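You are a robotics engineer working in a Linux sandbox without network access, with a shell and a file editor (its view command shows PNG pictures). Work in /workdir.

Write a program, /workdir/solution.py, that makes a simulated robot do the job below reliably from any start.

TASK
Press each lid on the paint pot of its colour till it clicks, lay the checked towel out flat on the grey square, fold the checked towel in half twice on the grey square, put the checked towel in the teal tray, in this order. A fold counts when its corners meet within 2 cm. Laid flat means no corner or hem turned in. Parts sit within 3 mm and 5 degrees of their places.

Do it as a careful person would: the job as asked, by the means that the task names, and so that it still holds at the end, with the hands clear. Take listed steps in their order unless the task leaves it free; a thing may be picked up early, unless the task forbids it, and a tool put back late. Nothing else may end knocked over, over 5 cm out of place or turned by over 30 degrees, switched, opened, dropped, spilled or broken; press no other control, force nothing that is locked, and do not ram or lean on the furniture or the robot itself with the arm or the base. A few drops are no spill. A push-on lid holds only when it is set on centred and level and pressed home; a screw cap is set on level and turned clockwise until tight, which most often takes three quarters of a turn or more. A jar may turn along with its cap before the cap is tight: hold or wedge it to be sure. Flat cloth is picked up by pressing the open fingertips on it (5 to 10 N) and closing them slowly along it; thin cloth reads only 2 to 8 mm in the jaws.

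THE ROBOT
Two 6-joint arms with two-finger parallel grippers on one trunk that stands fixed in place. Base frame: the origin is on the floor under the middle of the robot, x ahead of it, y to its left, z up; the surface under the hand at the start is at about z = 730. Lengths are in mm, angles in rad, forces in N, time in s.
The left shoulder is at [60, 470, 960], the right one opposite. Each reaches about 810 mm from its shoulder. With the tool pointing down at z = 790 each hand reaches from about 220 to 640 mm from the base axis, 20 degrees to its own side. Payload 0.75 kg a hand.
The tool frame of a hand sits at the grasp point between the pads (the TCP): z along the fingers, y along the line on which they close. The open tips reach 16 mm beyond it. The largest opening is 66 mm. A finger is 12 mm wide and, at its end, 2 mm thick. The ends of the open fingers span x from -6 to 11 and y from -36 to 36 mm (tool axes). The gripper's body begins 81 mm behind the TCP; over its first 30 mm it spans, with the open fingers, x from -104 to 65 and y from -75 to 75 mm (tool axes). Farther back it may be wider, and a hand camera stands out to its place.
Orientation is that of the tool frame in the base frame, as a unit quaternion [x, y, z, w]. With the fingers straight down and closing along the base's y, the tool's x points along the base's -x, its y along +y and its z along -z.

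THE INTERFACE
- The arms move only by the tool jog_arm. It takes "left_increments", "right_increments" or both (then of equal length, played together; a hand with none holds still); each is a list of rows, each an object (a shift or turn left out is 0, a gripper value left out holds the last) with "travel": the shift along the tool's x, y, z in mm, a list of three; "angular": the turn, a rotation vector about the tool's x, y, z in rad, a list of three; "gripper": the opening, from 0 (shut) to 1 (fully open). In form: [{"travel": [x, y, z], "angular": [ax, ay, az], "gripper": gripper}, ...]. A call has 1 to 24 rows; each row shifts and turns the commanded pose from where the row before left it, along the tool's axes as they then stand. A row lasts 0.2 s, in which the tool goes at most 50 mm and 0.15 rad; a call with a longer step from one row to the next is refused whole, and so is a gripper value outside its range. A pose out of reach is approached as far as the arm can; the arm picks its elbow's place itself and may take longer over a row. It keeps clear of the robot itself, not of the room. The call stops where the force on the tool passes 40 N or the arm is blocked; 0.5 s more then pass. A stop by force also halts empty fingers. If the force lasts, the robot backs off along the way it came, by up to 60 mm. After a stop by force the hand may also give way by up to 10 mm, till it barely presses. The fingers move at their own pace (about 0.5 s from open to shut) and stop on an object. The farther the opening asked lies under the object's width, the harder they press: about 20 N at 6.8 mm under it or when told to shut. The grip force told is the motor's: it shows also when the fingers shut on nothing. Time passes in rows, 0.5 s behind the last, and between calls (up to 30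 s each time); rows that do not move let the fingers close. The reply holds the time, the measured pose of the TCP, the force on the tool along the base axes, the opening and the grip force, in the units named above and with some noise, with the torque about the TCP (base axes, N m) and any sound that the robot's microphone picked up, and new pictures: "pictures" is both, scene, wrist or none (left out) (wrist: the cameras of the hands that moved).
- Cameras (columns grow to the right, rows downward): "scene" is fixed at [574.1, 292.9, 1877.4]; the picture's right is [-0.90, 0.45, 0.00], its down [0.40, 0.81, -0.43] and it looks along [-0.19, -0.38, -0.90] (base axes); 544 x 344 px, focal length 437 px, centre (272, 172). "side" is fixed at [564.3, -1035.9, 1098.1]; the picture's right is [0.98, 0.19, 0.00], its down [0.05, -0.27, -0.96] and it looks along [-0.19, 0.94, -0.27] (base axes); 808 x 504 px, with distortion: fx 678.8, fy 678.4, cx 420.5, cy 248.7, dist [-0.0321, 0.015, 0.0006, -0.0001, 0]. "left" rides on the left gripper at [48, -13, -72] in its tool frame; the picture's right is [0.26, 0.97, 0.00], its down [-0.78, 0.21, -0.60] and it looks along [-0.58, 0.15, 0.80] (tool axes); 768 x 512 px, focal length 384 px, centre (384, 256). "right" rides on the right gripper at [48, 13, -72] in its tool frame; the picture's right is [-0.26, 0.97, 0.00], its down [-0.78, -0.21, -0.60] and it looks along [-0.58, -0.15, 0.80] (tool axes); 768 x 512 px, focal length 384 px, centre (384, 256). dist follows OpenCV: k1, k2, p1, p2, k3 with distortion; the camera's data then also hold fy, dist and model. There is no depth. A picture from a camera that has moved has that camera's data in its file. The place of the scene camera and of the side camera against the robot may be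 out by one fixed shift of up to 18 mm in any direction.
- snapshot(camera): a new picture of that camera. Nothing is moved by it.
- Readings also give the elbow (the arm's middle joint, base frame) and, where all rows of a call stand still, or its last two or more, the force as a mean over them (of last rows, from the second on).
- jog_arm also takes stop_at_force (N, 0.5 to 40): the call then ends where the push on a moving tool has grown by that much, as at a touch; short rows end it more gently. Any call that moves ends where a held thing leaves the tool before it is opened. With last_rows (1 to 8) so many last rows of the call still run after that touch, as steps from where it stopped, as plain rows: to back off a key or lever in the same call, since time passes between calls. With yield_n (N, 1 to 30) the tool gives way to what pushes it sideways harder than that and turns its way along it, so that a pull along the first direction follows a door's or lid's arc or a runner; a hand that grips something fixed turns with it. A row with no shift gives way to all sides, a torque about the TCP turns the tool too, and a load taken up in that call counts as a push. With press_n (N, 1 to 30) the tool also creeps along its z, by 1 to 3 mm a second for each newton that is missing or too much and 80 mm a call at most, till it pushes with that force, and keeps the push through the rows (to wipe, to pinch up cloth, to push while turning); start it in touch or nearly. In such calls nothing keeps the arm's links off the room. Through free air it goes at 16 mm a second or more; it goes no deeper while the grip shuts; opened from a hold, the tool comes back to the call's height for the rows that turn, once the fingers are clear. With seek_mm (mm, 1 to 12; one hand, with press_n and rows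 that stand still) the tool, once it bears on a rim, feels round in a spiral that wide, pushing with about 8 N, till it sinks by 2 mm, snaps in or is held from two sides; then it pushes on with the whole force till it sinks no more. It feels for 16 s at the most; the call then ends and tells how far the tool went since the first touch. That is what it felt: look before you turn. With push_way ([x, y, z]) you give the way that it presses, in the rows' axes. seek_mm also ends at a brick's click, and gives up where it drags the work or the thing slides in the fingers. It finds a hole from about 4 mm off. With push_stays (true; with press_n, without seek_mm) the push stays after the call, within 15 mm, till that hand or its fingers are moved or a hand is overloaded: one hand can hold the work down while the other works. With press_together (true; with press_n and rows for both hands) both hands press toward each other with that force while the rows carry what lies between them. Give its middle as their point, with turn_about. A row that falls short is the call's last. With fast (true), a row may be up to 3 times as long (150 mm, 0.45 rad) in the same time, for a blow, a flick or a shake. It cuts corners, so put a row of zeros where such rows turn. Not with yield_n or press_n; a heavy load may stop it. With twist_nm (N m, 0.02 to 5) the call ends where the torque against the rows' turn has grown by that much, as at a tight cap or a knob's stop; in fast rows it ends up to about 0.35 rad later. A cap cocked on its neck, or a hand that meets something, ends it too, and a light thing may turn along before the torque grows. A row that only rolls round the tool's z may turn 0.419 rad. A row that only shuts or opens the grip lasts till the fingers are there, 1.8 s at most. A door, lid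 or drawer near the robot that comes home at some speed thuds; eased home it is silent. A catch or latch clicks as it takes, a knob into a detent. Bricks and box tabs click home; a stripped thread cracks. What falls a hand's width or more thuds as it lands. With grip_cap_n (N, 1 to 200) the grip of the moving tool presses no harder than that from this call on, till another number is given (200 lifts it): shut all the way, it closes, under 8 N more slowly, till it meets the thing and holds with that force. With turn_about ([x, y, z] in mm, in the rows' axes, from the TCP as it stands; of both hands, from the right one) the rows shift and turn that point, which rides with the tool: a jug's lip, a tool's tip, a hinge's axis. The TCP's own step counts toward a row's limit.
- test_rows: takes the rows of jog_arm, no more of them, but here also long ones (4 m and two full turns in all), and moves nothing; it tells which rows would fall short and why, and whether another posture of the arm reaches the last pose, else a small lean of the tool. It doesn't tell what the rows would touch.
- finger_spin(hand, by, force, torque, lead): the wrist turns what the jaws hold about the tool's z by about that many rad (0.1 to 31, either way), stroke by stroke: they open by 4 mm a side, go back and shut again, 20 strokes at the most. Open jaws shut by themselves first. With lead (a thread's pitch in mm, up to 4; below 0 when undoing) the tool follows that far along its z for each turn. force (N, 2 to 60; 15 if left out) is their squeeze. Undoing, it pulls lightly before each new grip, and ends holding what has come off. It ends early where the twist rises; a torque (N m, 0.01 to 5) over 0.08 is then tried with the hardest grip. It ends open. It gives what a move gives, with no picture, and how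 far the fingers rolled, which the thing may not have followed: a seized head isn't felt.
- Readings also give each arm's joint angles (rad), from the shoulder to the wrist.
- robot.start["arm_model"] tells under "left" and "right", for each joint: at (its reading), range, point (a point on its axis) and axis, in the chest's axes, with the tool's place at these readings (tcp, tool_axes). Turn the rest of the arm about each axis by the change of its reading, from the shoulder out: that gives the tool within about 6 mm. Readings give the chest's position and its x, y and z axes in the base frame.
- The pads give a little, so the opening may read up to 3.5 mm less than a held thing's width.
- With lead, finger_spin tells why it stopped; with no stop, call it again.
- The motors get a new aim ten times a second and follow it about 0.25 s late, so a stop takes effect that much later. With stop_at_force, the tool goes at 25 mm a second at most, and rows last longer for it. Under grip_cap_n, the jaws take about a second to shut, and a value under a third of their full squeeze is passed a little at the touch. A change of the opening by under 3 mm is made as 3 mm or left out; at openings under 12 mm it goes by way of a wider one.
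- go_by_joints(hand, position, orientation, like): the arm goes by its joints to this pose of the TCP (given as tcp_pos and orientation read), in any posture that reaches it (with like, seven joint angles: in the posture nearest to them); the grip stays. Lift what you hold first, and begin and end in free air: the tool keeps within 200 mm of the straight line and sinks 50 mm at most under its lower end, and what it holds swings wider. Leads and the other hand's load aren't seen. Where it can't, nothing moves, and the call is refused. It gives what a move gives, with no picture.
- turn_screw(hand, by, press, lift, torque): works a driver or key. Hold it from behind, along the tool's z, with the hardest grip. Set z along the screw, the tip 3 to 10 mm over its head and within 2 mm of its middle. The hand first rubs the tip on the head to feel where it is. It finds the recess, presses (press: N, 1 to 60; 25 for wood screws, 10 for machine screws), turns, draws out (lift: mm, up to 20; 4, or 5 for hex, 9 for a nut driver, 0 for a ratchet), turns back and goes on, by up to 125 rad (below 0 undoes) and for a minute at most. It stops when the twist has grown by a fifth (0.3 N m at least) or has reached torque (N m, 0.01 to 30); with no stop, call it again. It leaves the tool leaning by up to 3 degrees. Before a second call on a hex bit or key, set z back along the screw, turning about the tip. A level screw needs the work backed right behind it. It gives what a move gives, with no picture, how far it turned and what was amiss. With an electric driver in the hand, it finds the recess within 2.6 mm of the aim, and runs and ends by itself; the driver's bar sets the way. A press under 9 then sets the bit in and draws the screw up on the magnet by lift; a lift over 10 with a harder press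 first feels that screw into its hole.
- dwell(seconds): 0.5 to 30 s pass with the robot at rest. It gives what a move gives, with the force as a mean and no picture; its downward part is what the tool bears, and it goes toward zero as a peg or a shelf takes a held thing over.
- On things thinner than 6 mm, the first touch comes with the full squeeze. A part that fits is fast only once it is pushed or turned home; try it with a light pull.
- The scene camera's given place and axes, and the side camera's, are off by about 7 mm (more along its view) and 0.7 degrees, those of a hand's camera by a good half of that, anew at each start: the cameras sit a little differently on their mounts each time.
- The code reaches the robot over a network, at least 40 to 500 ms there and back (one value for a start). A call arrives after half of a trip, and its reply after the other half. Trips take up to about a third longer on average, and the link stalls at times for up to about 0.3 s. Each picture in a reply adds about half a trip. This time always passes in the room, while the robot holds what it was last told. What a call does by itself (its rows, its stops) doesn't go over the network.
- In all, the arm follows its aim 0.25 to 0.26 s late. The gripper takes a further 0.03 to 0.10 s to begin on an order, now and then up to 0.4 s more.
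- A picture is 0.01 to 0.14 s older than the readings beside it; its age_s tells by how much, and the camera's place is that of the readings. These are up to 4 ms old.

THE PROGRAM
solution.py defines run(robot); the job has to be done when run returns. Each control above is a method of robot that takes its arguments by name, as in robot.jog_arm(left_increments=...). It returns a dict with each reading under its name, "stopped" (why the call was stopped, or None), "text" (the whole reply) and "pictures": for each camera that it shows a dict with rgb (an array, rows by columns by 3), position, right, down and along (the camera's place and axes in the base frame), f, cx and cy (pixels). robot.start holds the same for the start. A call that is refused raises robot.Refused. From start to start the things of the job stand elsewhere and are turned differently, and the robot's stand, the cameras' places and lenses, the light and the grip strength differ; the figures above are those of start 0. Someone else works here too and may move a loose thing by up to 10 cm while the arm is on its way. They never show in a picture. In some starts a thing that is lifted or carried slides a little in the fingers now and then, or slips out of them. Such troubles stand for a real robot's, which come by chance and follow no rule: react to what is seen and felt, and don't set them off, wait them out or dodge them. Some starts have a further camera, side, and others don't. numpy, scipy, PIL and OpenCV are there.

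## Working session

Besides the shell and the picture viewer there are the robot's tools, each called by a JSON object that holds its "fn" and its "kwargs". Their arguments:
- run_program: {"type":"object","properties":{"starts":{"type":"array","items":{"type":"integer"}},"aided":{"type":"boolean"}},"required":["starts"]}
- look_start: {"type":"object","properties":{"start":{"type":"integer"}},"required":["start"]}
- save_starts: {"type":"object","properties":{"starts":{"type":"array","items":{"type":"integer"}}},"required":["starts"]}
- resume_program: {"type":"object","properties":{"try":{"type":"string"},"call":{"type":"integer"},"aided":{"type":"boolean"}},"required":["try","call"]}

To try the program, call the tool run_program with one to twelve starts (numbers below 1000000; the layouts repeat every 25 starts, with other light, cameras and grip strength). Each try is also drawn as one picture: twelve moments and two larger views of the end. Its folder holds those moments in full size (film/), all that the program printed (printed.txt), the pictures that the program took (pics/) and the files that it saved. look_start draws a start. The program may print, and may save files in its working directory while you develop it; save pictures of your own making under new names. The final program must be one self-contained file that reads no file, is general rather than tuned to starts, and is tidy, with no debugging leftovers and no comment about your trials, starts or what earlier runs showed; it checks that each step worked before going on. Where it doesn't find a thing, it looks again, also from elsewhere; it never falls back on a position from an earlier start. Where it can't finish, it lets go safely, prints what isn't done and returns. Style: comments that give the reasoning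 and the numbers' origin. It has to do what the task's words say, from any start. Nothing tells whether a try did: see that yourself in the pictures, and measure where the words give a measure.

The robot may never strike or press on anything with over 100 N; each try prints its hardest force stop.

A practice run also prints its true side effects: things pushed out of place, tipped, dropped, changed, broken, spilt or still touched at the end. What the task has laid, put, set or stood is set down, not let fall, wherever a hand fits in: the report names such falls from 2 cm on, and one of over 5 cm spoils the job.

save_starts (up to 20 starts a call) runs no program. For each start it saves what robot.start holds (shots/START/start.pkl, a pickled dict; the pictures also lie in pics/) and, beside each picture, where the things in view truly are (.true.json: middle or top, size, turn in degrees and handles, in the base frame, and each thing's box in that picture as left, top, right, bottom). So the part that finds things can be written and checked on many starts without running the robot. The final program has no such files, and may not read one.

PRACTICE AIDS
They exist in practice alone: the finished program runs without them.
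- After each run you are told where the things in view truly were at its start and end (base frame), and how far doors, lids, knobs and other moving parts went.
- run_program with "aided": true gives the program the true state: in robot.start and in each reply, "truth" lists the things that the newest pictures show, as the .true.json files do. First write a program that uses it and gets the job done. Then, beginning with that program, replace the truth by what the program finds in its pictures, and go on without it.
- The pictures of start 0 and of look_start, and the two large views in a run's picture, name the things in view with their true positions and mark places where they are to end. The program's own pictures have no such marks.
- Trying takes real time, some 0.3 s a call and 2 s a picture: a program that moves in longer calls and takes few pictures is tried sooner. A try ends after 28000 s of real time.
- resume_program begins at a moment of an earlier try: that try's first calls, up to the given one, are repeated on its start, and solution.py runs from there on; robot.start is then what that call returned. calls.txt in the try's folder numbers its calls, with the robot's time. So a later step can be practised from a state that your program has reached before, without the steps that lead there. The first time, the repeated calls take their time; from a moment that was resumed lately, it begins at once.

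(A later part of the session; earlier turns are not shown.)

```bash
cd /workdir && cat src/h_job.py
```

```text
# ---------------------------------------------------------------- spreading, folding and putting away

LANE = 95.0  # x, from the square's corner, of the line that the towel is drawn out along
# Where a hand looks for the towel: the arm's name, x and y from the square's corner, and yaw.
SEARCHES = [("left", 90, -60, -60), ("left", 150, 250, 0), ("right", 250, -200, 0), ("right", 100, -380, 0),
            ("left", 330, 350, 0)]


class Towel(Hands):
    """The towel's part of the job.

    Cloth is always laid by letting it hang and then dragging it while the hands sink. As its lowest
    edge touches down they sink by only 2 in 5, since a steeper descent tucks that edge under.
    """

    def __init__(self, rig):
        super().__init__(rig)
        self.tray = None
        self.moved = False

    def find(self, x=None, y=None, distance=470):
        """The towel's whole outline with the hands clear of it, looking first at x and y."""
        for name, x, y, yaw in [("left", x, y, 0)] * (x is not None) + SEARCHES:
            arm, other = (self.left, self.right) if name == "left" else (self.right, self.left)
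            self.park(other)
            outline = self.outline(arm, self.spot(x, y), yaw, distance)
            if outline.found:
                return outline
        raise Unfinished("the towel is not to be seen")

    def find_tray(self):
        if self.rig.scene_corner is not None:
            self.tray = find_tray(self.rig.overview(), self.rig.corner) or self.tray
        for x, y in ((330, -170), (250, -50), (330, -300)):
            if self.tray is None:
                self.tray = find_tray(self.view_of(self.right, self.spot(x, y), 450, 0), self.rig.corner)
        if self.tray is None:
            raise Unfinished("the tray is not to be seen")
        say('TRAY', self.tray[0] - self.rig.corner, bearing(self.tray[1]))

    def off_tray(self, points):
        """How far points lie outside the tray's rim; negative inside it."""
        middle, way = self.tray
        return np.max(abs((points[..., :2] - middle) @ np.array([across(way), way]).T) - TRAY / 2, -1)

    def margin(self):
        """y for the towel's right hem: on the square, and clear of the tray, which may jut onto it."""
        return next((y for y in range(18, 150, 4)
                     if self.off_tray(self.rig.corner + np.linspace((0, y), (320, y), 30)).min() > 15), 150)

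    def reaches(self, arm, tip):
        return arm.lean_for(at(tip.point + DEPTHS[0] * tip.inward, TABLE)) <= 42

    # ---- spreading

    def take_to_square(self):
        """Take the towel off a lid, if that has not been done yet; tells whether it was taken now."""
        if self.moved:
            return False
        for _ in range(4):
            self.moved = self.moved or self.draw_out(self.find())
            self.let_go()
        self.park(self.left)
        return True

    def draw_out(self, outline, last_grip=None):
        """The left hand hangs the towel from a tip and lays it along the lane; it then still holds that tip.

        The corner that is farthest from the grip hangs lowest, and so trails and comes to lie free.
        """
        def merit(tip):
            far = 0.0 if last_grip is None else norm(tip.point - last_grip) / 400
            return (outline.cornerness(tip) + far - self.left.lean_for(at(tip.point, TABLE)) / 60
                    - (self.off_tray(tip.point) < 30))

        tips = sorted(outline.tips(), key=merit)
        near = [tip for tip in tips if self.reaches(self.left, tip)]
        if not near:
            self.park(self.left)
            tips = [tip for tip in tips if self.reaches(self.right, tip)]
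            if tips and self.take(self.right, tips[-1]) and self.lift(150):
                self.carry({self.right: -90}, [(LANE, -100, 150), (LANE, 100, 30)], step=25)
            return False
        self.park(self.right)
        if not (self.take(self.left, near[-1]) and self.lift(160)):
            return False
        first = -150 - self.rig.corner[1]  # as far to the right as the arm reaches up there
        last = min(515, self.in_reach(self.right, LANE, 300, 0, (0, -1), 40)[1] + 330)
        way = {self.left: -90}
        # Hung from a corner the towel is up to 430 long, from elsewhere down to 300.
        return (self.carry(way, [(LANE, first + 100, 455), (LANE, first, 435)], step=35, rest=4)
                and self.carry(way, [(LANE, first + 400, 285), (LANE, last - 15, 110), (LANE, last, 25)], step=25))

    def show_ears(self):
        """The right hand takes the trailing corner too, and the towel is laid folded along the line between the two.

        If that is a diagonal, the other two corners then stick out towards the robot.
        """
        outline = self.outline(self.right, self.spot(LANE, self.left.tip[1] - self.rig.corner[1] - 370), 70, 380, 1)
        tips = [tip for tip in outline.tips() if self.reaches(self.right, tip) and norm(tip.point - self.left.tip[:2]) > 250]
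        if not tips or not self.take(self.right, max(tips, key=lambda tip: norm(tip.point - self.left.tip[:2])
                                                     + 50 * outline.cornerness(tip))):
            return False
        ways, y = {self.right: 90, self.left: -90}, self.margin() + 25
        if not self.carry(ways, [(LANE, y + 30, 225)], self.gap() - 15, step=25):
            return False
        gap, far = self.stretch() - 5, self.in_reach(self.right, 280, y, 0, (-1, 0), 36)[0]
        truth_towel(self.rig, 'diag')
        # The two flaps hang 130 to 205 low.
        if (self.carry(ways, [(-10, y, 210)], gap, step=25, rest=3)
                and self.carry(ways, [(0.6 * far, y, 135), (far, y, 9)], gap, step=20)):
            self.smooth_down(ways)
        truth_towel(self.rig, 'ears')
        return True

    def lay_by_hem(self, first, second):
        """Hang the towel from both ends of a long hem and lay it out, with the same face up as the hem has now."""
        towards = first.point[1] > second.point[1]  # the hem is on the robot's side of the cloth
        ways = {self.right: 45 if towards else 135, self.left: -45 if towards else -135}
        self.park(self.right)
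        if not (self.take(self.left, first if towards else second)
                and self.take(self.right, second if towards else first)):
            return
        y, gap = self.margin() + 48, min(self.gap() - 10, 280)
        if not (self.lift(120) and self.carry(ways, [(170, y + 15, 300)], gap, step=25)):
            return
        gap = self.stretch()
        truth_towel(self.rig, 'hem')
        if towards:
            start, end = self.in_reach(self.right, 360, y, 260, (-1, 0), 58)[0], 62
        else:
            start, end = -10, self.in_reach(self.right, 285, y, 0, (-1, 0), 40)[0]
        # The far hem hangs 225 low under the hands and 260 between them.
        if (self.carry(ways, [(start, y, 265)], gap, step=25, rest=3)
                and self.carry(ways, [(start + 0.42 * (end - start), y, 208), (end, y, 9)], gap, step=20)):
            truth_towel(self.rig, 'laid')
            self.smooth_down(ways)
            truth_towel(self.rig, 'smoothed')

    def has_shape(self, outline, size, dent, wave):
        """Whether the outline is a rectangle of this size on the square, with its corners out and its sides straight."""
        corners, worst_dent, worst_wave = outline.quadrangle()
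        off = np.linalg.norm(np.roll(corners, -1, 0) - corners, axis=1) - np.tile(sorted(size)[::-1], 2)
        place = outline.edge - self.rig.corner
        say('SHAPE', size, 'off', off, 'dent %.1f wave %.1f area %.2f' % (worst_dent, worst_wave, outline.area / np.prod(size)), place.min(0), place.max(0))
        return (abs(off).max() < 22 and worst_dent < dent and worst_wave < wave and outline.area > 0.93 * np.prod(size)
                and place.min() > -4 and np.all(place < SQUARE + 4))

    def spread(self):
        """Lay the towel out flat on the square; gives its outline."""
        outline, last_grip, lays = self.find(), None, 0
        for _ in range(14):
            if self.has_shape(outline, TOWEL, 18, 14):
                return outline
            hems = [(score + 0.2 * min(map(outline.cornerness, ends)), *ends) for score, *ends in outline.hems()
                    if score > 0.4 and self.can_take(*ends)]
            say('HEMS', [round(float(h[0]), 2) for h in outline.hems()], [round(float(h[0]), 2) for h in hems])
            # A fold that runs along the stripes looks like a hem: start afresh if two lays have not opened the towel.
            if hems and lays < (4 if outline.area > 0.75 * TOWEL.prod() else 2):
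                self.lay_by_hem(*max(hems, key=lambda hem: hem[0])[1:])
                last_grip, lays = None, lays + 1
            else:
                sure = last_grip is not None or max(map(outline.cornerness, outline.tips()), default=0) > 0.6
                drawn = self.draw_out(outline, last_grip)
                truth_towel(self.rig, 'drawn')
                last_grip, lays = self.left.tip[:2] if drawn else None, 0
                if drawn and sure and self.show_ears():
                    last_grip = None
            self.let_go()
            outline = self.find(150, 230)
        raise Unfinished("the towel does not lie flat")

    def can_take(self, *ends):
        right, left = sorted(ends, key=lambda tip: tip.point[1])
        return (unit(left.point - right.point)[1] > 0.3 and self.reaches(self.right, right)
                and self.reaches(self.left, left))

    # ---- folding

    def pinch_at(self, arm, point, yaw):
        return any(self.pinch(arm, point, self.rig.level(arm, at(point, TABLE), yaw)[1], yaw, opening)
                   for opening in (JAWS, 58, 64))

    def release_crease(self, way):
        """Open a little and push the standing pleat over, on along the way that it was dragged."""
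        self.rig.grip(self.twist, 14)
        self.rig.move({arm: (arm.tip + at(22 * way, 2), arm.pose()[1]) for arm in self.twist}, step=12)
        self.withdraw()

    def fold_lengthwise(self, outline):
        """Lift the towel by its long middle line, so that both halves hang alike, and lay it down doubled."""
        corners = outline.quadrangle()[0]
        right, left = sorted(((corners[1] + corners[2]) / 2, (corners[3] + corners[0]) / 2), key=lambda end: end[1])
        way, ways = unit(left - right), {self.right: 90, self.left: -90}
        self.park(self.right)
        if not (self.pinch_at(self.left, left - 35 * way, bearing(-way))
                and self.pinch_at(self.right, right + 35 * way, bearing(way)) and self.lift(140)):
            return False
        y, gap = self.margin() + 35, self.gap()
        start = self.in_reach(self.right, 310, y, 130, (-1, 0), 55)[0]
        truth_towel(self.rig, 'hung1')
        # Less the pleat in the jaws, each half hangs 115 low.
        if not (self.carry(ways, [(start, y, 132)], gap, step=20, rest=3)
                and self.carry(ways, [(0.42 * start + 46, y, 80), (80, y, 9)], gap, step=15)):
            return False
        self.release_crease(vec(-1, 0))
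        truth_towel(self.rig, 'fold1')
        return True

    def fold_across(self, outline):
        """Lift the doubled towel by its middle and lay it down doubled again, its open end to the right."""
        corners = outline.quadrangle()[0]
        way = unit(corners[1] + corners[2] - corners[0] - corners[3])
        yaw = wrap(bearing(way) - 90, 180)
        if not (self.pinch_at(self.left, corners.mean(0), yaw) and self.lift(205)):
            return False
        truth_towel(self.rig, 'hung2')
        # Less the pleat, each half hangs 185 low.
        if not (self.carry({self.left: 0}, [(135, -110, 198)], step=20, rest=3)
                and self.carry({self.left: 0}, [(135, 60, 135), (135, 225, 10)], step=15)):
            return False
        truth_towel(self.rig, 'laid2')
        self.release_crease(vec(0, 1))
        truth_towel(self.rig, 'fold2')
        return True

    # ---- putting away

    def put_away(self, outline):
        """Take the folded towel by its open end, which clamps the layers together, and draw it into the tray."""
        corners = outline.quadrangle()[0]
        near, far = sorted(((corners[1] + corners[2]) / 2, (corners[3] + corners[0]) / 2), key=lambda end: end[1])
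        self.park(self.left)
        if not (self.pinch_at(self.right, near + 22 * unit(far - near), bearing(far - near)) and self.lift(200)):
            return False
        truth_towel(self.rig, 'hung3')
        self.find_tray()
        middle, way = self.tray
        way = way * np.sign(way[1])
        middle = middle - self.rig.corner + 8 * across(way)
        start, end = middle + (TRAY[1] / 2 + 20) * way, middle - (TOWEL[1] / 4 - 15) * way
        ways = {self.right: bearing(way)}
        start = self.in_reach(self.right, *start, 190, (-0.5, -0.9), 58)
        # The rim holds the hanging end back, so that it cannot tuck under.
        if not (self.carry(ways, [(*start, 215), (*start, 188)], step=20, rest=2)
                and self.carry(ways, [(*end, TRAY_FLOOR + 12)], step=15)):
            return False
        truth_towel(self.rig, 'laid3')
        self.rig.grip(self.twist, JAWS)
        self.withdraw()
        truth_towel(self.rig, 'tray')
        return True
```

```bash
cd /workdir && cat dev/devlog.py dev/tools.py; for n in 23 26 27 28 29 30; do echo "--- e$n"; cat dev/e$n.py; done; cat mk.py lg.sh last.sh; cat src/f_tray.py
```

```text
import pickle, time, sys
np.set_printoptions(precision=1,suppress=True,linewidth=220)
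_f=open('log.txt','w'); LOG=[]; _N=[0]; _T=[time.time()]
def say(*a): print(*a,file=_f,flush=True)
def trace(rig,rows,reply,options):
    _N[0]+=1; fr=sys._getframe(2); names=[]
    while fr and len(names)<3:
        if fr.f_code.co_name not in('jog','move','<module>'): names.append(fr.f_code.co_name)
        if fr.f_code.co_name=='run': break
        fr=fr.f_back
    for arm in rows:
        tip,R=arm.pose()
        say('#%d'%_N[0],'/'.join(names[::-1]),arm.name[0],'t=%.0f/%.0f'%(reply['time_s'],time.time()-_T[0]),tip,'roll %.1f lean %.0f'%(np.degrees(np.arcsin(R[2,1])),np.degrees(np.arccos(min(1,-R[2,2])))),'F',arm.force.round().astype(int),'w',arm.width,arm.squeeze,('STOP '+reply['stopped'].split(':',1)[-1][:44] if reply['stopped'] else ''),*[l[:170] for l in reply['text'].split('\n') if ('sound' in l or 'short' in l or 'click' in l or 'heard' in l)])
    if reply.get('truth'): rig.truth={t['name']:t for t in reply['truth']} if not hasattr(rig,'truth') else {**rig.truth,**{t['name']:t for t in reply['truth']}}
_view=Arm.view; _V=[0]
def view(self,picture,other):
    v=_view(self,picture,other); _V[0]+=1
    with open('v%03d_%s.pkl'%(_N[0],self.name),'wb') as f:
        pickle.dump(dict(jpg=None,position=v.position,axes=v.axes,tip=v.tip,hand_axes=v.hand_axes,width=self.width,reading=v.reading,read_position=picture['position'],free=np.packbits(v.free),corner=_RIG[0].corner,truth=getattr(_RIG[0],'truth',None),png=cv2.imencode('.png',v.rgb[...,::-1])[1]),f)
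    return v
Arm.view=view
_RIG=[None]; _init=Rig.__init__; _ov=Rig.overview
def init(self,robot):
    _init(self,robot); _RIG[0]=self
    if robot.start.get('truth'): self.truth={t['name']:t for t in robot.start['truth']}
Rig.__init__=init
def truth_towel(rig,note=''):
    if not hasattr(rig,'truth'): return
    r=rig.robot.snapshot(camera='scene'); _N[0]+=1
    rig.truth={**getattr(rig,'truth',{}),**{t['name']:t for t in r['truth']}}; t=rig.truth['checked towel']
    C=np.array(t['own_corners'])+at(rig.corner+SQUARE/2-rig.truth['grey square']['top'][:2],0); say('#%d'%_N[0],'TOWEL',note,(C-at(rig.corner,730)).astype(int).tolist(),t['lies_open'],t['top_z'],'edges',np.linalg.norm(C-np.roll(C,-1,0),axis=1))
    return C
def save_state(rig):
    say('STATE',_N[0],repr(dict(corner=rig.corner.round(2).tolist(),scene=rig.scene_corner.tolist(),left=rig.left.error.round(5).tolist(),right=rig.right.error.round(5).tolist())))
def load_state(rig,s):
    rig.corner=np.array(s['corner']);rig.scene_corner=np.array(s.get('scene',s['corner']));rig.left.error=np.array(s['left']);rig.right.error=np.array(s['right'])
def show_outline(o,views,crop=True,name=''):
    img=np.zeros(o.mask.shape+(3,),np.float32); best=np.zeros(o.mask.shape)
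    for v in views:
        seen=v.sample(v.free,o.cells)>0.99; q=seen/np.linalg.norm(o.cells-v.position,axis=2)
        m=q>best; img[m]=v.sample(v.rgb,o.cells)[m]; best=np.maximum(best,q)
    img=cv2.resize(img[...,::-1].astype(np.uint8),None,fx=2,fy=2)
    px=lambda p:tuple(((np.asarray(p)[:2]-o.low)/CELL*2+0.5)[::-1].astype(int).tolist())
    for p in o.edge[::3]: cv2.circle(img,px(p),0,(0,255,0),-1)
    for t in o.tips(): cv2.line(img,px(t.point),px(t.point+30*t.inward),(255,0,0),2); cv2.putText(img,'%d'%(100*o.cornerness(t)),px(t.point-18*t.inward),0,0.6,(0,0,255),2)
    for sc,a,b in o.hems():
        if sc>0.25: cv2.line(img,px(a.point),px(b.point),(0,200,255),1); cv2.putText(img,'%d'%(100*sc),px((a.point+b.point)/2+20*across(unit(b.point-a.point))),0,0.7,(200,0,0),2)
    if crop and o.found:
        a=px(o.points.min(0)-30);b=px(o.points.max(0)+30); img=img[max(0,a[1]):b[1],max(0,a[0]):b[0]]
    img=img.copy(); cv2.putText(img,name,(3,18),0,0.7,(0,255,255),2)
    return img
def debug(o,views):
    cv2.imwrite('o%03d.png'%_N[0],show_outline(o,views))
    say('OUTLINE',_N[0],int(o.area),[((t[0]-_RIG[0].corner).astype(int).tolist(),int(100*o.cornerness(t))) for t in o.tips()])
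def touch(T,arm,xy,yaw,width,force,stays=True):
    rig=T.rig; p=T.spot(*xy); axes=rig.level(arm,p,yaw)[1]
    rig.travel(arm,p+45*UP,axes,height=TABLE+90,width=width)
    for h,step in((15,12),(4,8)):
        if rig.move({arm:(p+h*UP,axes)},step=step,stop_at_force=16)['stopped']: break
    rig.press(arm,[{}]*4,force,push_stays=stays); return axes
def stroke(T,arm,way,length,force,step=8,**o):
    n=int(round(length/step)); T.rig.press(arm,[{'travel':(arm.pose()[1].T@at(step*vec(*way),0)).tolist()}]*n+[{}],force,**o)
def up(T,*arms,h=70): T.rig.move({a:(a.tip+h*UP,a.pose()[1]) for a in arms},step=20)
def corners(rig,note):
    C=truth_towel(rig,note); return C-at(rig.corner,730)
def pull_apart(T,pl,pr,force=4,inside=70,length=40):
    rig=T.rig; L,R=T.left,T.right; way=unit(pl-pr)
    touch(T,R,pr+inside*way,bearing(way),30,force+2); touch(T,L,pl-inside*way,bearing(-way),30,force,False)
    stroke(T,L,way,length,force,push_stays=True); stroke(T,R,-way,length,force); up(T,L,R)
def touch2(T,spots,width=30):
    rig=T.rig; P={}
    for arm,(xy,yaw) in spots.items():
        p=T.spot(*xy); axes=rig.level(arm,p,yaw)[1]; P[arm]=p,axes
        rig.travel(arm,p+45*UP,axes,height=TABLE+90,width=width)
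    for h,step in((15,12),(4,8)):
        if rig.move({a:(p+h*UP,ax) for a,(p,ax) in P.items()},step=step,stop_at_force=16)['stopped']: break
    rig.jog({a:[{}]*4 for a in P},press_n=5)
def stroke2(T,shifts,force=5,n=6):
    T.rig.jog({a:[{'travel':(a.pose()[1].T@at(vec(*s)/n,0)).tolist()}]*n+[{}] for a,s in shifts.items()},press_n=force)
def variant(n):
    import os
    for k in range(99):
        try: os.close(os.open('/workdir/tmp/var/%d'%k,os.O_CREAT|os.O_EXCL)); say('VARIANT',k); return k
        except FileExistsError: pass
        except OSError as e: k=int(np.random.default_rng().integers(n)); say('VARIANT random',k,e); return k
def gpinch(T,arm,xy,yaw,way,ask=2.0,force=8,opening=50):
    rig=T.rig; axes=touch(T,arm,xy,yaw,opening,force,False)
    rig.press(arm,[{'gripper':ask/66},{},{}],force,grip_cap_n=16)
    rig.move({arm:(arm.tip+16*UP,axes)},step=10)
    say('PINCH',arm.name,xy,arm.tip[:2]-rig.corner,arm.width,arm.squeeze); T.twist[arm]=wrap(tilt_and_yaw(axes)[1]-way)
def pairs(rig,note):
    C=corners(rig,note); say('PAIRS',note,[int(norm(C[a]-C[b])) for a,b in((0,1),(3,2),(0,3),(1,2),(0,2),(1,3))]); return C
def hands(T,P,step=15,**o):
    T.rig.move({a:[a.reaching(T.spot(*p),T.twist[a]) for p in ps] for a,ps in P.items()},step=step,**o)
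def closeups(T,pts):
    for p in pts:
        axes=tool(0,0); T.view_of(T.left,T.spot(*p),230,0)
def lpinch(T,arm,xy,axes,ask=0.0,force=8,opening=50):
    rig=T.rig; p=T.spot(*xy); rig.travel(arm,p+45*UP,axes,height=TABLE+90,width=opening)
    for h,step in((17,12),(6,8)):
        if rig.move({arm:(p+h*UP,axes)},step=step,stop_at_force=16)['stopped']: break
    rig.press(arm,[{}]*4,force); rig.press(arm,[{'gripper':ask/66},{},{}],force,grip_cap_n=16)
    rig.move({arm:(arm.tip+14*UP,axes)},step=10); T.twist[arm]=0
    say('PINCH',arm.name,xy,arm.tip[:2]-rig.corner,arm.width,arm.squeeze)
def go(T,arm,path,**o):
    for _ in range(3):
        r=T.rig.move({arm:path},**o)
        if not r['stopped']: break
        path=path[min(range(len(path)),key=lambda k:norm(path[k][0]-arm.tip)):]
--- e23
def run(robot):
    rig=Rig(robot); calibrate(rig); save_state(rig); T=Towel(rig); T.park(rig.right); T.find_tray()
    try:
        o=T.spread(); truth_towel(rig,'flat')
        if not T.fold_lengthwise(o): return
        o=T.find(130,230); T.has_shape(o,TOWEL/(2,1),18,14)
        if not T.fold_across(o): return
        o=T.find(135,140,350); T.has_shape(o,TOWEL/2,18,14)
        T.put_away(o); T.outline(rig.right,T.tray[0],0,350,1)
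    except Unfinished as e: say('UNFINISHED',e)
--- e26
def run(robot):
    rig=resumed(robot); T=Towel(rig); L,R=rig.left,rig.right; T.park(L)
    touch(T,R,(98,50),90,34,8,False); rig.press(R,[{'gripper':1.0},{},{},{}],8); up(T,R)
    C=corners(rig,'popped')
    touch2(T,{R:((185,75),55),L:((205,340),0)}); stroke2(T,{R:(55,-5),L:(55,5)}); up(T,L,R)
    C=corners(rig,'dragged')
    T.has_shape(T.find(150,230),TOWEL,18,14)
--- e27
def run(robot):
    rig=resumed(robot); T=Towel(rig); L,R=rig.left,rig.right; V=variant(4)
    C=corners(rig,'flat')[:,:2]; ey=unit(C[3]+C[2]-C[0]-C[1]); ex=-across(ey); b=bearing(ex)
    if V==0:
        r,l=(C[0]+C[1])/2+35*ey,(C[2]+C[3])/2-35*ey
        gpinch(T,L,l,b-90,0); gpinch(T,R,r,b+90,0); T.lift(140); pairs(rig,'hung')
        g=norm(l-r); hands(T,{a:[(310,y,132)] for a,y in((R,53),(L,53+g))},20,rest=3)
        hands(T,{a:[(190,y,80),(100,y,9)] for a,y in((R,53),(L,53+g))}); pairs(rig,'laid'); T.release_crease(vec(-1,0))
    else:
        dx,dy,yaw={1:(14,45,0),2:(36,25,90),3:(31,31,45)}[V]
        r,l=C[0]+dx*ex+dy*ey,C[3]+dx*ex-dy*ey
        gpinch(T,L,l,b-yaw,0); gpinch(T,R,r,b+yaw,0)
        r1,l1=C[1]-dx*ex+dy*ey,C[2]-dx*ex-dy*ey
        hands(T,{a:[(*(p+0.15*(q-p)),55),(*(p+0.5*(q-p)),90),(*(p+0.8*(q-p)),55),(*q,14)] for a,p,q in((R,r,r1),(L,l,l1))},rest=2)
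        pairs(rig,'over'); rig.look(L); rig.grip([L,R],50); pairs(rig,'opened'); rig.look(L); T.withdraw()
    pairs(rig,'fold1'); T.has_shape(T.find(170,230),TOWEL/(2,1),18,14)
--- e28
def run(robot):
    rig=resumed(robot); T=Towel(rig); L,R=rig.left,rig.right; V=variant(4)
    C=corners(rig,'strip')[:,:2]; r,l=(C[0]+C[1])/2,(C[2]+C[3])/2; ey=unit(l-r); ex=-across(ey); b=bearing(ex)
    if V<2:
        m=(r+l)/2-62*ex; gpinch(T,L,m,b,0,0,(8,16)[V]); T.lift(205); pairs(rig,'hung'); T.view_of(R,T.spot(*m)+100*UP,420,70); T.park(R)
        hands(T,{L:[(135,-110,198)]},20,rest=3); hands(T,{L:[(135,60,135),(135,225,10)]}); pairs(rig,'laid'); T.release_crease(vec(0,1))
    else:
        dx,dy,yaw={2:(55,14,-90),3:(55,36,0)}[V]
        p,q=l-dx*ex-dy*ey,r-dx*ex+dy*ey
        gpinch(T,L,p,b+yaw,0,0,12)
        hands(T,{L:[(*(p+0.15*(q-p)),70),(*(p+0.5*(q-p)),120)]}); pairs(rig,'mid')
        hands(T,{L:[(*(p+0.8*(q-p)),70),(*q,18)]},rest=2)
        pairs(rig,'over'); rig.look(L); rig.grip([L],50); pairs(rig,'opened'); rig.look(L); T.withdraw()
    pairs(rig,'fold2'); T.has_shape(T.find(150,130,330),TOWEL/2,18,14)
--- e29
def run(robot):
    rig=resumed(robot); T=Towel(rig); L,R=rig.left,rig.right; V=variant(3)
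    C=corners(rig,'strip')[:,:2]; r,l=(C[0]+C[1])/2,(C[2]+C[3])/2; ey=unit(l-r); ex=-across(ey); b=bearing(ey)
    dy,h,short,ask=[(8,40,45,0),(8,65,60,0),(3,30,32,2)][V]; dx=55
    p,q=l-dx*ex-dy*ey,r-dx*ex+short*ey
    lpinch(T,L,p,tool(b,-36),ask,10); pairs(rig,'pinched')
    go(T,L,[(T.spot(*(p+f*(q-p)),z),tool(b,lean)) for f,z,lean in((0.15,70,-15),(0.5,130,25),(0.8,h+50,20),(1,h,12))],step=15,rest=2)
    pairs(rig,'over'); rig.look(L); rig.grip([L],66); pairs(rig,'opened'); rig.look(L)
    rig.move({L:(L.tip+at(-25*ey,50),tool(b,0))},step=15); T.twist={}
    pairs(rig,'fold2'); T.has_shape(T.find(150,130,330),TOWEL/2,18,14)
--- e30
def trial(T,xy,yaw,opening,force,twist=0,roll=0):
    rig=T.rig; L=T.left; p=T.spot(*xy); axes=tool(yaw); rig.travel(L,p+35*UP,axes,height=TABLE+35,width=opening)
    for h,step in((15,12),(6,8)): rig.move({L:(p+h*UP,axes)},step=step,stop_at_force=16)
    rig.press(L,[{}]*4,force); z=L.tip[2]
    if twist: rig.press(L,[{'angular':[0,0,np.radians(twist)/3]}]*3+[{'angular':[0,0,-np.radians(twist)/3]}]*3,force)
    rig.press(L,[{'gripper':0},{},{}],force,grip_cap_n=16); w=L.width
    rig.move({L:(L.tip+14*UP,axes)},step=10,width=0)
    say('CATCH',xy,yaw,opening,force,twist,'z %.1f'%z,'w',w,L.width,L.squeeze); v=rig.look(L)
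    rig.move({L:(p+9*UP,axes)},step=10); rig.press(L,[{}]*3,4); rig.press(L,[{'gripper':(opening+6)/66},{},{}],4); up(T,L,h=35); corners(rig,'after')
def run(robot):
    rig=resumed(robot); T=Towel(rig); L,R=rig.left,rig.right; V=variant(3)
    rig.travel(L,T.spot(155,100,60),tool(0))
    for k,y in enumerate((95,175,255,335)):
        trial(T,*[[((165,y),90,50,8),((158,y),90,64,8),((165,y),90,50,16),((185,y),90,50,8)],
                  [((155,y),0,64,8),((155,y),0,50,8,25),((155,y),45,60,8),((200,y),0,50,8)],
                  [((155,y),0,50,3),((110,y),0,50,8),((155,y),0,50,26),((155,y),0,42,8)]][V][k])
    T.find(150,200,400)
import sys,glob,pickle,re
args=sys.argv[1:]; extra=''
if '--from' in args:
    i=args.index('--from'); run=args[i+1]; del args[i:i+2]
    s=int(run.split('start')[1])%25
    d=pickle.load(open(f'/workdir/shots/{s}/start.pkl','rb'))
    st=[l for l in open(f'/workdir/runs/{run}/log.txt') if l.startswith('STATE')][0].split(' ',2)[2]
    extra=f"\nMODEL={d['arm_model']!r}\nSTATE={st}\ndef resumed(robot):\n    robot.start['arm_model']=MODEL; robot.start['chest position']=[0,0,960]\n    rig=Rig(robot); load_state(rig,STATE); save_state(rig); return rig\n"
parts=[open(p).read() for p in sorted(glob.glob('/workdir/src/*.py'))]
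parts+= [open('/workdir/dev/devlog.py').read(),extra]+[open(p).read() for p in args]
s='\n'.join(parts); compile(s,'s','exec'); open('/workdir/solution.py','w').write(s)
#!/bin/bash
# lg.sh RUN regex width
for d in runs/$1_start*; do echo "== ${d#runs/}"; grep -E "${2:-TOWEL|PINCH|STOP|short|SHAPE}" $d/log.txt | sed -e 's/\(\.[0-9]\)[0-9]\{2,\}/\1/g' -e 's/TOWEL//' -e 's/, /,/g' -e 's/run\///' | cut -c1-${3:-150}; done
#!/bin/bash
# last.sh RUN... : log summary and a sheet of the last outlines
for r in "$@"; do ./lg.sh $r 'VARI|TOWEL|PINCH|PAIRS (fold|tray)|STOP|short|SHAPE|Error' | sed 's/edges.*//'; done
python3 mont.py tmp/m.png 4 1 $(for r in "$@"; do ls runs/${r}_start*/o*.png | tail -1; done)
# ---------------------------------------------------------------- seeing the tray

TRAY, TRAY_RIM, TRAY_FLOOR = vec(215.0, 280.0), 25.0, 4.0  # its size, and heights over the counter


def find_tray(view, corner):
    """The tray's middle and the direction of its length, or None; corner is the square's as this view has it.

    The rim's rectangle is placed to take in most teal and least else, so part of the tray may be hidden.
    """
    cell, low = 3.0, corner + (-60, -560)
    rgb, seen = view.from_above(low, corner + (SILL - 20, SQUARE[1]), cell, TABLE + TRAY_RIM - 5)  # the sill hides more
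    hue, chroma = hue_chroma(rgb, view.white)
    teal = (abs(wrap(hue - 190)) < 16) & (chroma > 0.3 * (rgb / view.white).max(2)) & seen
    votes = (teal - 0.5 * (seen & ~teal)).astype(np.float32)
    offsets = cell * (np.indices((121, 121)).transpose(1, 2, 0) - 60)
    best = 0.25 * TRAY.prod() / cell ** 2, None
    for angle in range(0, 180, 2):
        way = heading(angle)
        inside = (abs(offsets @ way) < TRAY[1] / 2) & (abs(offsets @ across(way)) < TRAY[0] / 2)
        score = cv2.filter2D(votes, -1, inside.astype(np.float32), borderType=cv2.BORDER_CONSTANT)
        if score.max() > best[0]:
            best = score.max(), (low + cell * vec(*np.unravel_index(score.argmax(), score.shape)), way)
    return best[1]
```

```bash
cd /workdir && cat src/c_square.py src/d_lidsee.py src/e_lids.py
```

```text
# ---------------------------------------------------------------- the grey square and calibration

def rim_score(image, seen):
    """For each cell, how well the square's rim fits with its near right corner there.

    The square is blue-grey and the counter around it half as bright again.
    The image has cells of 2 mm.
    """
    level = np.log(cv2.GaussianBlur(image, (0, 0), 0.8).mean(2) + 5)
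    colour = np.log(cv2.GaussianBlur(image / white_of(image[seen]), (0, 0), 1.5) + 0.02)
    blue, green = colour[..., 2] - colour[..., 0], colour[..., 1] - colour[..., 0]
    grey = seen & (blue > 0.06) & (blue < 0.45) & (green < 0.25)
    size = (SQUARE / 2).astype(int)
    score = np.zeros(level.shape)
    for axis, inward in ((0, 1), (1, 1), (1, -1)):  # the far rim lies in the wall's shadow
        inner, outer = (np.roll(level, -k * inward, axis) for k in (3, -3))
        rim = np.roll(grey, -3 * inward, axis) & np.roll(seen, 3 * inward, axis) & (outer - inner > 0.25)
        length = size[1 - axis]
        total = ndimage.uniform_filter1d(rim.astype(float), length, 1 - axis, mode="constant",
                                         origin=-(length // 2)) * length
        score += total if inward > 0 else ndimage.shift(total, (0, -size[1]), order=0)
    return cv2.GaussianBlur(score, (0, 0), 1.5)


def find_square(view):
    """The square's near right corner in a picture of the whole counter, or None."""
    low = vec(50, -500)
    score = rim_score(*view.from_above(low, (900, 900), 2.0))
    best = np.unravel_index(np.argmax(score), score.shape)
    return low + 2.0 * np.array(best) if score[best] > 80 else None


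def grid_points(view, corner):
    """Points on the square's faint grid lines, and the lines' directions, in pixels."""
    pixels = view.pixels()
    rays = view.rays(pixels)
    place = view.on_plane(pixels, TABLE) - corner
    usable = view.free & np.all((place > 0) & (place < SQUARE), 2)
    usable &= rays[..., 2] < -0.35 * np.linalg.norm(rays, axis=2)  # too flat a view blurs the lines
    smooth = cv2.GaussianBlur(view.rgb.astype(np.float32), (0, 0), 2) + 3
    blue, level = np.log(smooth[..., 2] / smooth[..., 0]), np.log(smooth.mean(2))
    if usable.sum() < 5000:
        return np.zeros((0, 2)), np.zeros((0, 2))
    sample = usable & (blue >= np.percentile(blue[usable], 70))  # the towel is never the bluer of the two
    usable &= (abs(blue - np.median(blue[sample])) < 0.09) & (abs(level - np.median(level[sample])) < 0.4)
    usable = cv2.erode(cv2.morphologyEx(usable.astype(np.uint8), cv2.MORPH_CLOSE, np.ones((5, 5))),
                       np.ones((11, 11))) > 0
    if usable.sum() < 3000:
        return np.zeros((0, 2)), np.zeros((0, 2))

    # A bright line is a crest: curved down across itself, with no slope at its middle.
    light = cv2.GaussianBlur(np.log(view.rgb.astype(np.float32).mean(2) + 5), (0, 0), 1.3)
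    du, dv = (cv2.Sobel(light, -1, *order) / 8 for order in ((1, 0), (0, 1)))
    uu, uv, vv = (cv2.Sobel(d, -1, *order) / 8 for d, order in ((du, (1, 0)), (du, (0, 1)), (dv, (0, 1))))
    crest = np.maximum(np.hypot((uu - vv) / 2, uv) - (uu + vv) / 2, 0)
    angle = 0.5 * np.arctan2(cv2.GaussianBlur(-uv * crest, (0, 0), 2.5),
                             cv2.GaussianBlur((vv - uu) / 2 * crest, (0, 0), 2.5))
    nu, nv = np.cos(angle), np.sin(angle)
    bend = -(uu * nu * nu + 2 * uv * nu * nv + vv * nv * nv)
    offset = (du * nu + dv * nv) / np.maximum(bend, 1e-9)
    on_line = usable & (bend > 3.7 * np.median(abs(uu[usable]))) & (abs(offset) < 0.6)  # 2.5 times the grain
    _, labels, stats, _ = cv2.connectedComponentsWithStats(on_line.astype(np.uint8))
    on_line &= (stats[:, 2:4].max(1) >= 10)[labels]
    normal = np.column_stack([nu[on_line], nv[on_line]])
    points = pixels[on_line] + offset[on_line, None] * normal
    every = max(1, len(points) // 1500)
    return points[::every], (normal[:, ::-1] * (-1, 1))[::every]


def grid_pose(view, corner, search):
    """The camera's pose as the grid shows it, or None; with search, from a guess that is degrees off.

    The grid repeats, so the position is the one nearest to the view's own.
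    """
    points, along = grid_points(view, corner)
    if len(points) < 300:
        return None

    def spread(rays, spin):  # where rays meet the table, per mm of the camera's height
        rays = rays @ turn(spin).T
        return rays[:, :2] / -rays[:, 2:]

    rays, still = view.rays(points), np.zeros(3)
    height = view.position[2] - TABLE
    way = spread(view.rays(points + along), still) - spread(rays, still)
    which = np.arange(len(points)), (abs(way[:, 0]) > abs(way[:, 1])).astype(int)  # the coordinate a line fixes
    if min(np.bincount(which[1], minlength=2)) < 80:
        return None
    pixel = height * np.linalg.norm(spread(view.rays(points + along[:, ::-1] * (1, -1)), still)
                                    - spread(rays, still), axis=1)
    guess = np.r_[still, height, view.position[:2] - corner - GRID_START]
    if search:
        # The right turn and height make the lines periodic, wherever they lie.
        best, heights, fixed = 0.0, height + np.arange(-16, 17, max(2.0, 0.02 * height)), which[1][::4]
        angles = np.radians(np.arange(-10.5, 11, 1.5))
        for spin in np.stack(np.meshgrid(angles, angles, angles), -1).reshape(-1, 3):
            lines = spread(rays[::4], spin)[np.arange(len(fixed)), fixed]
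            waves = np.exp((2j * np.pi / GRID * np.outer(heights, lines)).astype(np.complex64))
            sums = np.column_stack([waves[:, fixed == k].sum(1) for k in (0, 1)])
            strength = abs(sums).sum(1)
            if strength.max() > best:
                best, k = strength.max(), strength.argmax()
                guess = np.r_[spin, heights[k], -np.angle(sums[k]) * GRID / (2 * np.pi)]

    def misses(x):
        return wrap((spread(rays, x[:3]) * x[3] + x[4:])[which], GRID) / pixel

    for tolerance in (4.0, 1.5, 0.6):
        guess = least_squares(misses, guess, loss="cauchy", f_scale=tolerance, x_scale=[0.01] * 3 + [1] * 3).x
    if np.mean(abs(misses(guess)) < 1) < 0.75:
        return None
    xy = view.position[:2] + wrap(guess[4:] + corner + GRID_START - view.position[:2], GRID)
    return at(xy, TABLE + guess[3]), turn(guess[:3]) @ view.axes


def count_squares(view, corner):
    """How many mm of whole grid squares a view's position is out by, told by the square's rim; or None."""
    low = corner - 160
    score = rim_score(*view.from_above(low, corner + SQUARE + 160, 2.0))
    steps = [vec(i, j) * GRID for i in range(-2, 3) for j in range(-2, 3)]
    scores = [score[tuple(((corner + s - low) / 2).round().astype(int))] for s in steps]
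    second, best = np.argsort(scores)[-2:]
    return steps[best] if scores[best] > scores[second] + 12 else None


def calibrate(rig):
    """Find the square, then both arms' errors from their cameras' views of its grid.

    The poses differ in stretch, height, lean and roll, so that each joint's error shows by itself.
    """
    rig.corner = find_square(View(rig.robot.start["pictures"]["scene"]))
    if rig.corner is None:
        rig.move({rig.left: rig.left.reaching(vec(300, 470, 1050))})
        rig.corner = find_square(rig.overview())
    rig.scene_corner = rig.corner
    if rig.corner is None:
        rig.corner = find_square(rig.look(rig.left))
    if rig.corner is None:
        raise Unfinished("the grey square is not to be seen")
    tours = {  # from the square's corner: x, y, height; then yaw and extra lean
        rig.left: [(110, 200, 250, -90, 0), (220, 140, 70, -40, 15), (300, 300, 80, -130, 0),
                   (110, 250, 70, 20, 0), (150, 400, 260, -20, -20)],
        rig.right: [(90, -60, 230, 80, 0), (120, 50, 110, 10, 0), (230, 20, 140, 140, 0),
                    (110, -170, 280, 75, 20), (200, -160, 190, 95, 0)]}
    for arm, tour in tours.items():
        for x, y, height, yaw, lean in tour + tour[:3]:
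            if len(arm.sightings) == len(tour):
                break
            tip = at(rig.corner + (x, y), TABLE + height)
            rig.move({arm: (tip, tool(yaw, arm.lean_for(tip) + lean, arm.bearing(tip)))}, width=OPEN)
            view = rig.look(arm)
            found = grid_pose(view, rig.corner, search=len(arm.sightings) < 3)
            if found is None:
                continue
            if not arm.sightings:
                view.position, view.axes = found
                slip = count_squares(view, rig.corner)
                if slip is None:
                    continue
                found = view.position - at(slip, 0), view.axes
                if arm is rig.left:  # this arm tells better than the scene camera where the square is
                    moved = (arm.camera(view.reading)[0] - found[0])[:2]
                    rig.corner, found = rig.corner + moved, (found[0] + at(moved, 0), found[1])
            arm.calibrate(view.reading, *found)
            say('cal', arm.name, rig.corner, np.degrees(arm.error[:9]), arm.error[9:], 'pred', view.position - found[0], np.degrees(rotvec(view.axes @ found[1].T)))
        if len(arm.sightings) < 3:
            raise Unfinished("the %s hand's camera does not make out the square's grid" % arm.name)


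# ---------------------------------------------------------------- seeing lids and pots

LID_RADIUS, LID_HEIGHT = 17.0, 11.0
RIM_RADIUS, RIM_Z, POT_PITCH = 13.5, 771.0, 54.0  # the middle of a pot's white rim; the pots' spacing
# Hue, and the least chroma as a share of white, in the order in which the pots stand.
# Glare pales a lid but keeps both. Wood has the orange's hue with a chroma of 0.3.
PAINTS = {"blue": (221, 0.17), "yellow": (49, 0.22), "purple": (265, 0.13), "orange": (23, 0.38)}


def circle(count):
    angles = np.linspace(0, 360, count, endpoint=False)
    return np.column_stack([*heading(angles), 0 * angles])


def hue_chroma(rgb, white):
    hsv = cv2.cvtColor(np.atleast_3d(rgb / white).astype(np.float32), cv2.COLOR_RGB2HSV)
    return hsv[..., 0], hsv[..., 1] * hsv[..., 2]


def paint_strength(view, colour):
    """Each pixel's chroma where it has this paint's hue; 1 is the least that a lid has."""
    hue, chroma = hue_chroma(cv2.GaussianBlur(view.rgb.astype(np.float32), (0, 0), 0.8), view.white)
    own_hue, least = PAINTS[colour]
    return chroma / least * np.clip((17 - abs(wrap(hue - own_hue))) / 6, 0, 1)


def fit_lid(view, colour, top, up=UP, loose=np.eye(3)[:2]):
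    """Refine a lid's top centre on its outline, moving it along the loose directions only.

    Also gives the share of the outline that was found.
    """
    strength = np.sqrt(paint_strength(view, colour) + 0.5)  # the root lets a dim side count like a bright top
    outward = circle(72) @ turn(np.cross(UP, up)).T
    for reach in (7.0, 4.0, 2.0, 1.5):
        rim = top + LID_RADIUS * outward
        # Where the side faces the camera, the outline is the lid's lower edge.
        rim -= LID_HEIGHT * np.outer(np.sum(outward * (view.position - rim), 1) > 0, up)
        steps = np.arange(-reach - 1, reach + 1.01, 0.125)
        probes = rim[:, None] + steps[:, None] * outward[:, None]
        profile, free = view.sample(strength, probes), view.sample(view.free, probes) > 0.99
        drop = (profile[:, :-16] - profile[:, 16:] + profile[:, 4:-12] - profile[:, 12:-4]) / 2
        drop *= free[:, :-16] & free[:, 16:]
        best = drop.argmax(1)
        found = (drop.max(1) > 0.15) & (best > 0) & (best < drop.shape[1] - 1)
        if found.sum() < 10:
            return top, 0.0
        rays = (rim - view.position)[found]
        # How far the outline moves outward for a shift of the lid.
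        gain = outward[found] - np.outer(np.sum(outward[found] * rays, 1) / (rays @ up), up)
        gain, offset = gain @ loose.T, steps[best[found] + 8]
        shift = least_squares(lambda x: np.r_[gain @ x - offset, 0.1 * x], np.zeros(len(loose)),
                              loss="cauchy", f_scale=reach / 3).x
        top = top + shift @ loose
    return top, np.sum(abs(gain @ shift - offset) < 1.2) / len(outward)


def find_lid(view, colour, area, pot):
    """The top centre of the lid of this colour on the counter, between the area's corners; or None."""
    cells = view.cells(*area, 2.0, TABLE + LID_HEIGHT)
    mask = (view.sample(paint_strength(view, colour), cells) > 1) & (view.sample(view.free, cells) > 0.99)
    labels, count = ndimage.label(mask)
    best, best_share = None, 0.3  # the towel may hide more than half of a lid
    for k in 1 + np.flatnonzero(np.bincount(labels.ravel(), minlength=count + 1)[1:] > 60):
        top = cells[labels == k].mean(0)
        if pot is not None and min(norm(view.on_plane(view.project(top), z) - pot[:2]) for z in (750, 760, 770)) < 18:
            continue
        top, share = fit_lid(view, colour, top)
        if share > best_share:
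            best, best_share = top, share
    return best


def rim_likeness(view, centres):
    """How much of a white rim, brighter than what lies inside and outside it, shows around each centre."""
    pale = np.log((view.rgb / view.white).min(2) + 0.1).astype(np.float32)
    free = view.free.astype(np.float32)
    inside, outside = 0.0, 0.0
    for way in circle(24):
        inner, rim, outer = (view.sample(pale, centres + (RIM_RADIUS + d) * way) for d in (-2.3, 0, 2.3))
        seen = (view.sample(free, centres + RIM_RADIUS * way) > 0.99) / 24
        inside = inside + seen * np.clip((rim - inner) / 0.4, -0.5, 1)
        outside = outside + seen * np.clip((rim - outer) / 0.15, -0.5, 1)
    return np.sqrt(np.maximum(inside, 0) * np.maximum(outside, 0))


def find_pots(view, area):
    """The rim centres of the open pots between the area's corners, by the colour of their paint."""
    centres = view.cells(*area, 1.0, RIM_Z)
    score = rim_likeness(view, centres)
    pots = {}
    for peak in centres[(score == ndimage.maximum_filter(score, 25)) & (score > 0.55)]:
        paint = view.sample(view.rgb, peak + 6 * circle(12)).mean(1, keepdims=True)
        hue, chroma = (value.item() for value in hue_chroma(paint, view.white))
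        near = view.cells(peak - 1.5, peak + 1.5, 0.1, RIM_Z)
        fine = ndimage.gaussian_filter(rim_likeness(view, near), 3)
        for colour, (own_hue, least) in PAINTS.items():
            if abs(wrap(hue - own_hue)) < 14 and chroma > least / 2:
                pots[colour] = near[np.unravel_index(fine.argmax(), fine.shape)]
    return pots

# ---------------------------------------------------------------- putting the lids on

SEATED = RIM_Z + 4.5  # the top of a lid that is home
LENS = vec(48, 0, -88)  # the hand camera from the fingertips, in tool axes
# Where the right hand looks for lids and pots: x and y from the square's corner, height, yaw.
LOOKOUTS = [(230, -230, 300, -80), (230, -370, 300, -80), (120, -300, 280, 0), (280, -300, 280, 0),
            (230, -80, 300, -80), (280, -100, 280, 0), (100, -330, 200, -40), (280, -400, 200, 60)]


class Lids:
    """The right hand puts the four lids on."""

    def __init__(self, rig, towel):
        self.rig, self.arm, self.towel = rig, rig.right, towel
        self.area = rig.corner + (-25, -490), rig.corner + (WALL, 30)  # the counter right of the square
        self.lids, self.pots, self.closed = {}, {}, []

    def run(self):
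        for colour in PAINTS:
            for _ in range(6):
                if self.fetch(colour) and self.set_on(colour):
                    break
                self.put_back()
            else:
                raise Unfinished("the %s lid is not on its pot" % colour)
            self.closed.append(colour)

    def look(self):
        view = self.rig.look(self.arm)
        self.pots.update(find_pots(view, self.area))
        return view

    def survey(self, colour):
        """Look around until this colour's lid and pot are both known."""
        for x, y, height, yaw in LOOKOUTS:
            if colour in self.lids and colour in self.pots:
                break
            self.rig.travel(self.arm, *self.arm.reaching(at(self.rig.corner + (x, y), TABLE + height), yaw))
            view = self.look()
            for other in PAINTS:
                top = None if other in self.closed else find_lid(view, other, self.area, self.pots.get(other))
                if top is not None:
                    self.lids[other] = top
        say('survey', self.lids, self.pots)
        return colour in self.lids and colour in self.pots

    def grasp_axes(self, top, pot, clutter=lambda yaw: 0.0):
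        """The most upright hand that has room at a lid and reaches its pot; both tips stay level."""
        tip, options = at(top, TABLE + 4), []
        needed = self.arm.lean_for(pot, stretch=EASY_STRETCH)
        for off in range(-165, 166, 15):
            yaw = self.arm.bearing(top) + off
            for lean in range(-35, 36, 7):
                hull = tip + HULL @ tool(yaw, lean).T
                bumps = sum(norm(point[:2] - other[:2]) < 40 for point in hull[hull[:, 2] < SEATED + 8]
                            for other in self.pots.values())
                cost = abs(off) / 15 + 2 * abs(lean) + 4 * max(0, needed - abs(lean)) + clutter(yaw) + 100 * bumps
                options.append((cost, tool(yaw, lean)))
        return self.rig.best_axes(self.arm, tip, options)

    def surroundings(self, view, colour, top):
        """A cost for each yaw of what lies where the fingers would come down, and whether the towel is in the way."""
        cells = view.cells(top - 70, top + 70, 1.0, TABLE + 5)
        rgb, seen = view.sample(view.rgb, cells), view.sample(view.free, cells) > 0.99
        own = view.sample(paint_strength(view, colour), cells) > 0.3
        own = ndimage.binary_dilation(own & (np.linalg.norm(cells - top, axis=2) < 30), iterations=4)
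        things = (hue_chroma(rgb, view.white)[1] > 0.14) & seen & ~own
        cloth = ndimage.binary_opening(stripes_in(rgb, view.white) & seen & ~own, iterations=2)
        things[0, 0] = cloth[0, 0] = True  # so that a distance is defined on a bare counter too
        # White cloth reaches up to 20 mm past the last stripe.
        to_things, to_cloth = ndimage.distance_transform_edt(~things), ndimage.distance_transform_edt(~cloth) - 20

        def gap(distance, yaw):
            return min(distance[tuple((70 + side * 26 * across(heading(yaw))).astype(int))] for side in (-1, 1))

        def clutter(yaw):
            return 4 * max(0.0, 20 - min(gap(to_things, yaw), gap(to_cloth, yaw)))

        face = top + np.concatenate([radius * circle(24) for radius in (7, 11, 14)])
        hidden = np.mean(view.sample(paint_strength(view, colour), face) < 0.6) > 0.06
        return clutter, hidden or max(gap(to_cloth, yaw) for yaw in range(0, 180, 15)) < 5

    def fetch(self, colour):
        """Pick a lid up, looking once more from just above it: things get moved."""
        rig, arm = self.rig, self.arm
        if not self.survey(colour):
            self.towel.take_to_square()  # it may hide the lid
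            return False
        top = self.lids.pop(colour)
        axes = self.grasp_axes(top, self.pots[colour])
        for attempt in range(3):
            rig.travel(arm, at(top, TABLE + 4) - 48 * axes[:, 2], axes, width=50)
            view = self.look()
            found = find_lid(view, colour, (top[:2] - 120, top[:2] + 120), self.pots[colour])
            say('lid', colour, top, found)
            if found is None:
                return False
            moved, top = norm(found - top), found
            if moved > 15:
                axes = self.grasp_axes(top, self.pots[colour])
                continue
            clutter, covered = self.surroundings(view, colour, top)
            if covered and self.towel.take_to_square():
                return False
            better = self.grasp_axes(top, self.pots[colour], clutter)
            if attempt == 2 or norm(rotvec(axes.T @ better)) < 0.1:
                break
            axes = better
        else:
            return False
        grasp = at(top, TABLE + 3.5 + 6 * abs(axes[2, 0]))  # a leaning tip's corner lies lower
        for back in (20, 9, 0):
            if rig.move({arm: (grasp - back * axes[:, 2], axes)}, step=10, stop_at_force=14)["stopped"]:
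                return False
        rig.grip([arm], 0, grip_cap_n=200)
        tip, axes = arm.pose()
        # The lid's top centre and its upward axis, in tool axes; the jaws centre it along y.
        self.held, self.held_up = axes.T @ (top - tip) * (1, 0, 1), axes.T @ UP
        self.source = tip, axes
        return self.holding()

    def holding(self):
        return abs(self.arm.width - 2 * LID_RADIUS + 1) < 2.5 and self.arm.squeeze > 5

    def put_back(self):
        """After a failure: a lid still in the fingers goes back where it lay."""
        rig, arm = self.rig, self.arm
        if self.holding():
            tip, axes = self.source
            rig.travel(arm, tip - 45 * axes[:, 2], axes)
            rig.move({arm: (tip, axes)}, step=8, stop_at_force=10)
        rig.grip([arm], 50)

    def above_pot(self, colour):
        """Take the lid to where its pot shows past it; gives the rim's centre and the hand's axes, or None."""
        rig, arm = self.rig, self.arm
        for _ in range(4):
            pot = self.pots.pop(colour)
            options = []
            for off in range(-165, 166, 15):  # turned about the upright only, the lid stays level
                axes = turn(UP * np.radians(arm.bearing(pot) + off + 90 - bearing(self.source[1][:2, 1])))
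                axes = axes @ self.source[1]
                options.append((abs(off) / 15, axes @ turn(np.cross(self.held_up, axes.T @ UP))))
            axes = rig.best_axes(arm, at(pot, SEATED - 7), options)
            # The pot goes on the camera's line of sight that passes just outside the held lid.
            lens, sight = axes @ LENS, axes @ (vec(-14, 0, 40) - LENS)
            tip = pot - lens + sight * (40 + lens[2]) / sight[2]
            rig.travel(arm, tip, axes, height=SEATED + 40, step=35)
            view = self.look()
            if not self.holding():
                self.pots.setdefault(colour, pot)
                return None
            if colour in self.pots and norm(self.pots[colour] - pot) < 12:
                # A lid may have slid in the fingers on the way.
                level = np.array([np.cross(view.hand_axes[:, 1], view.hand_axes @ self.held_up)])
                top, share = fit_lid(view, colour, view.tip + view.hand_axes @ self.held,
                                     view.hand_axes @ self.held_up, level)
                say('pot', pot, self.pots[colour], 'held', self.held, view.hand_axes.T @ (top - view.tip), share)
                if share > 0.25:
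                    self.held = view.hand_axes.T @ (top - view.tip)
                return self.pots[colour], axes
            self.lids[colour] = None
            found = self.survey(colour)
            del self.lids[colour]
            if not found:
                return None
        return None

    def set_on(self, colour):
        """Lower the lid over the rim, press till it clicks, let go and look."""
        rig, arm = self.rig, self.arm
        snaps = rig.snaps
        for _ in range(3):
            found = self.above_pot(colour)
            if found is None:
                return False
            pot, axes = found
            home = at(pot, SEATED) - axes @ self.held
            rig.move({arm: (home + 26 * UP, axes)}, step=10)
            for height in (17, 11, 8):  # the lid's edge meets the rim 6 mm over home
                rig.move({arm: (home + height * UP + at(arm.tip - home, 0) * 0.3, axes)}, step=6)
            rig.move({arm: (home - 6 * UP + at(arm.tip - home, 0) * 0.3, axes)}, step=2.5, stop_at_force=6)
            say('touch', arm.tip - home)
            if abs(arm.tip[2] - home[2]) < 3.5 or rig.snaps > snaps:
                break
        else:
            return False  # it kept landing on the rim
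        self.press(snaps, (7, 12, 17))
        rig.move({arm: (arm.tip + 2 * UP, axes)})
        rig.grip([arm], 46)
        for attempt in range(3):
            rig.move({arm: (at(pot, SEATED) - 42 * axes[:, 2], axes)}, step=20, width=46)
            view = self.look()
            top, share = fit_lid(view, colour, at(pot, SEATED))
            say('on pot', top - pot, share, rig.snaps - snaps)
            if colour in find_pots(view, (pot[:2] - 30, pot[:2] + 30)) or share < 0.5 or norm((top - pot)[:2]) > 12:
                return False
            if rig.snaps > snaps:
                return True
            if attempt < 2:  # it slid in the fingers before it clicked: press on its top
                rig.move({arm: (top + 12 * UP, axes)}, step=10, width=10)
                rig.move({arm: (top - 10 * UP, axes)}, step=3, stop_at_force=5)
                self.press(snaps, (10, 16, 22, 28))
        return False

    def press(self, snaps, forces):
        """Press by steps, since a large step overshoots, and no harder than the click needs."""
        for force in forces:
            if self.rig.snaps == snaps:
                self.rig.press(self.arm, [{}] * 6, force)
```

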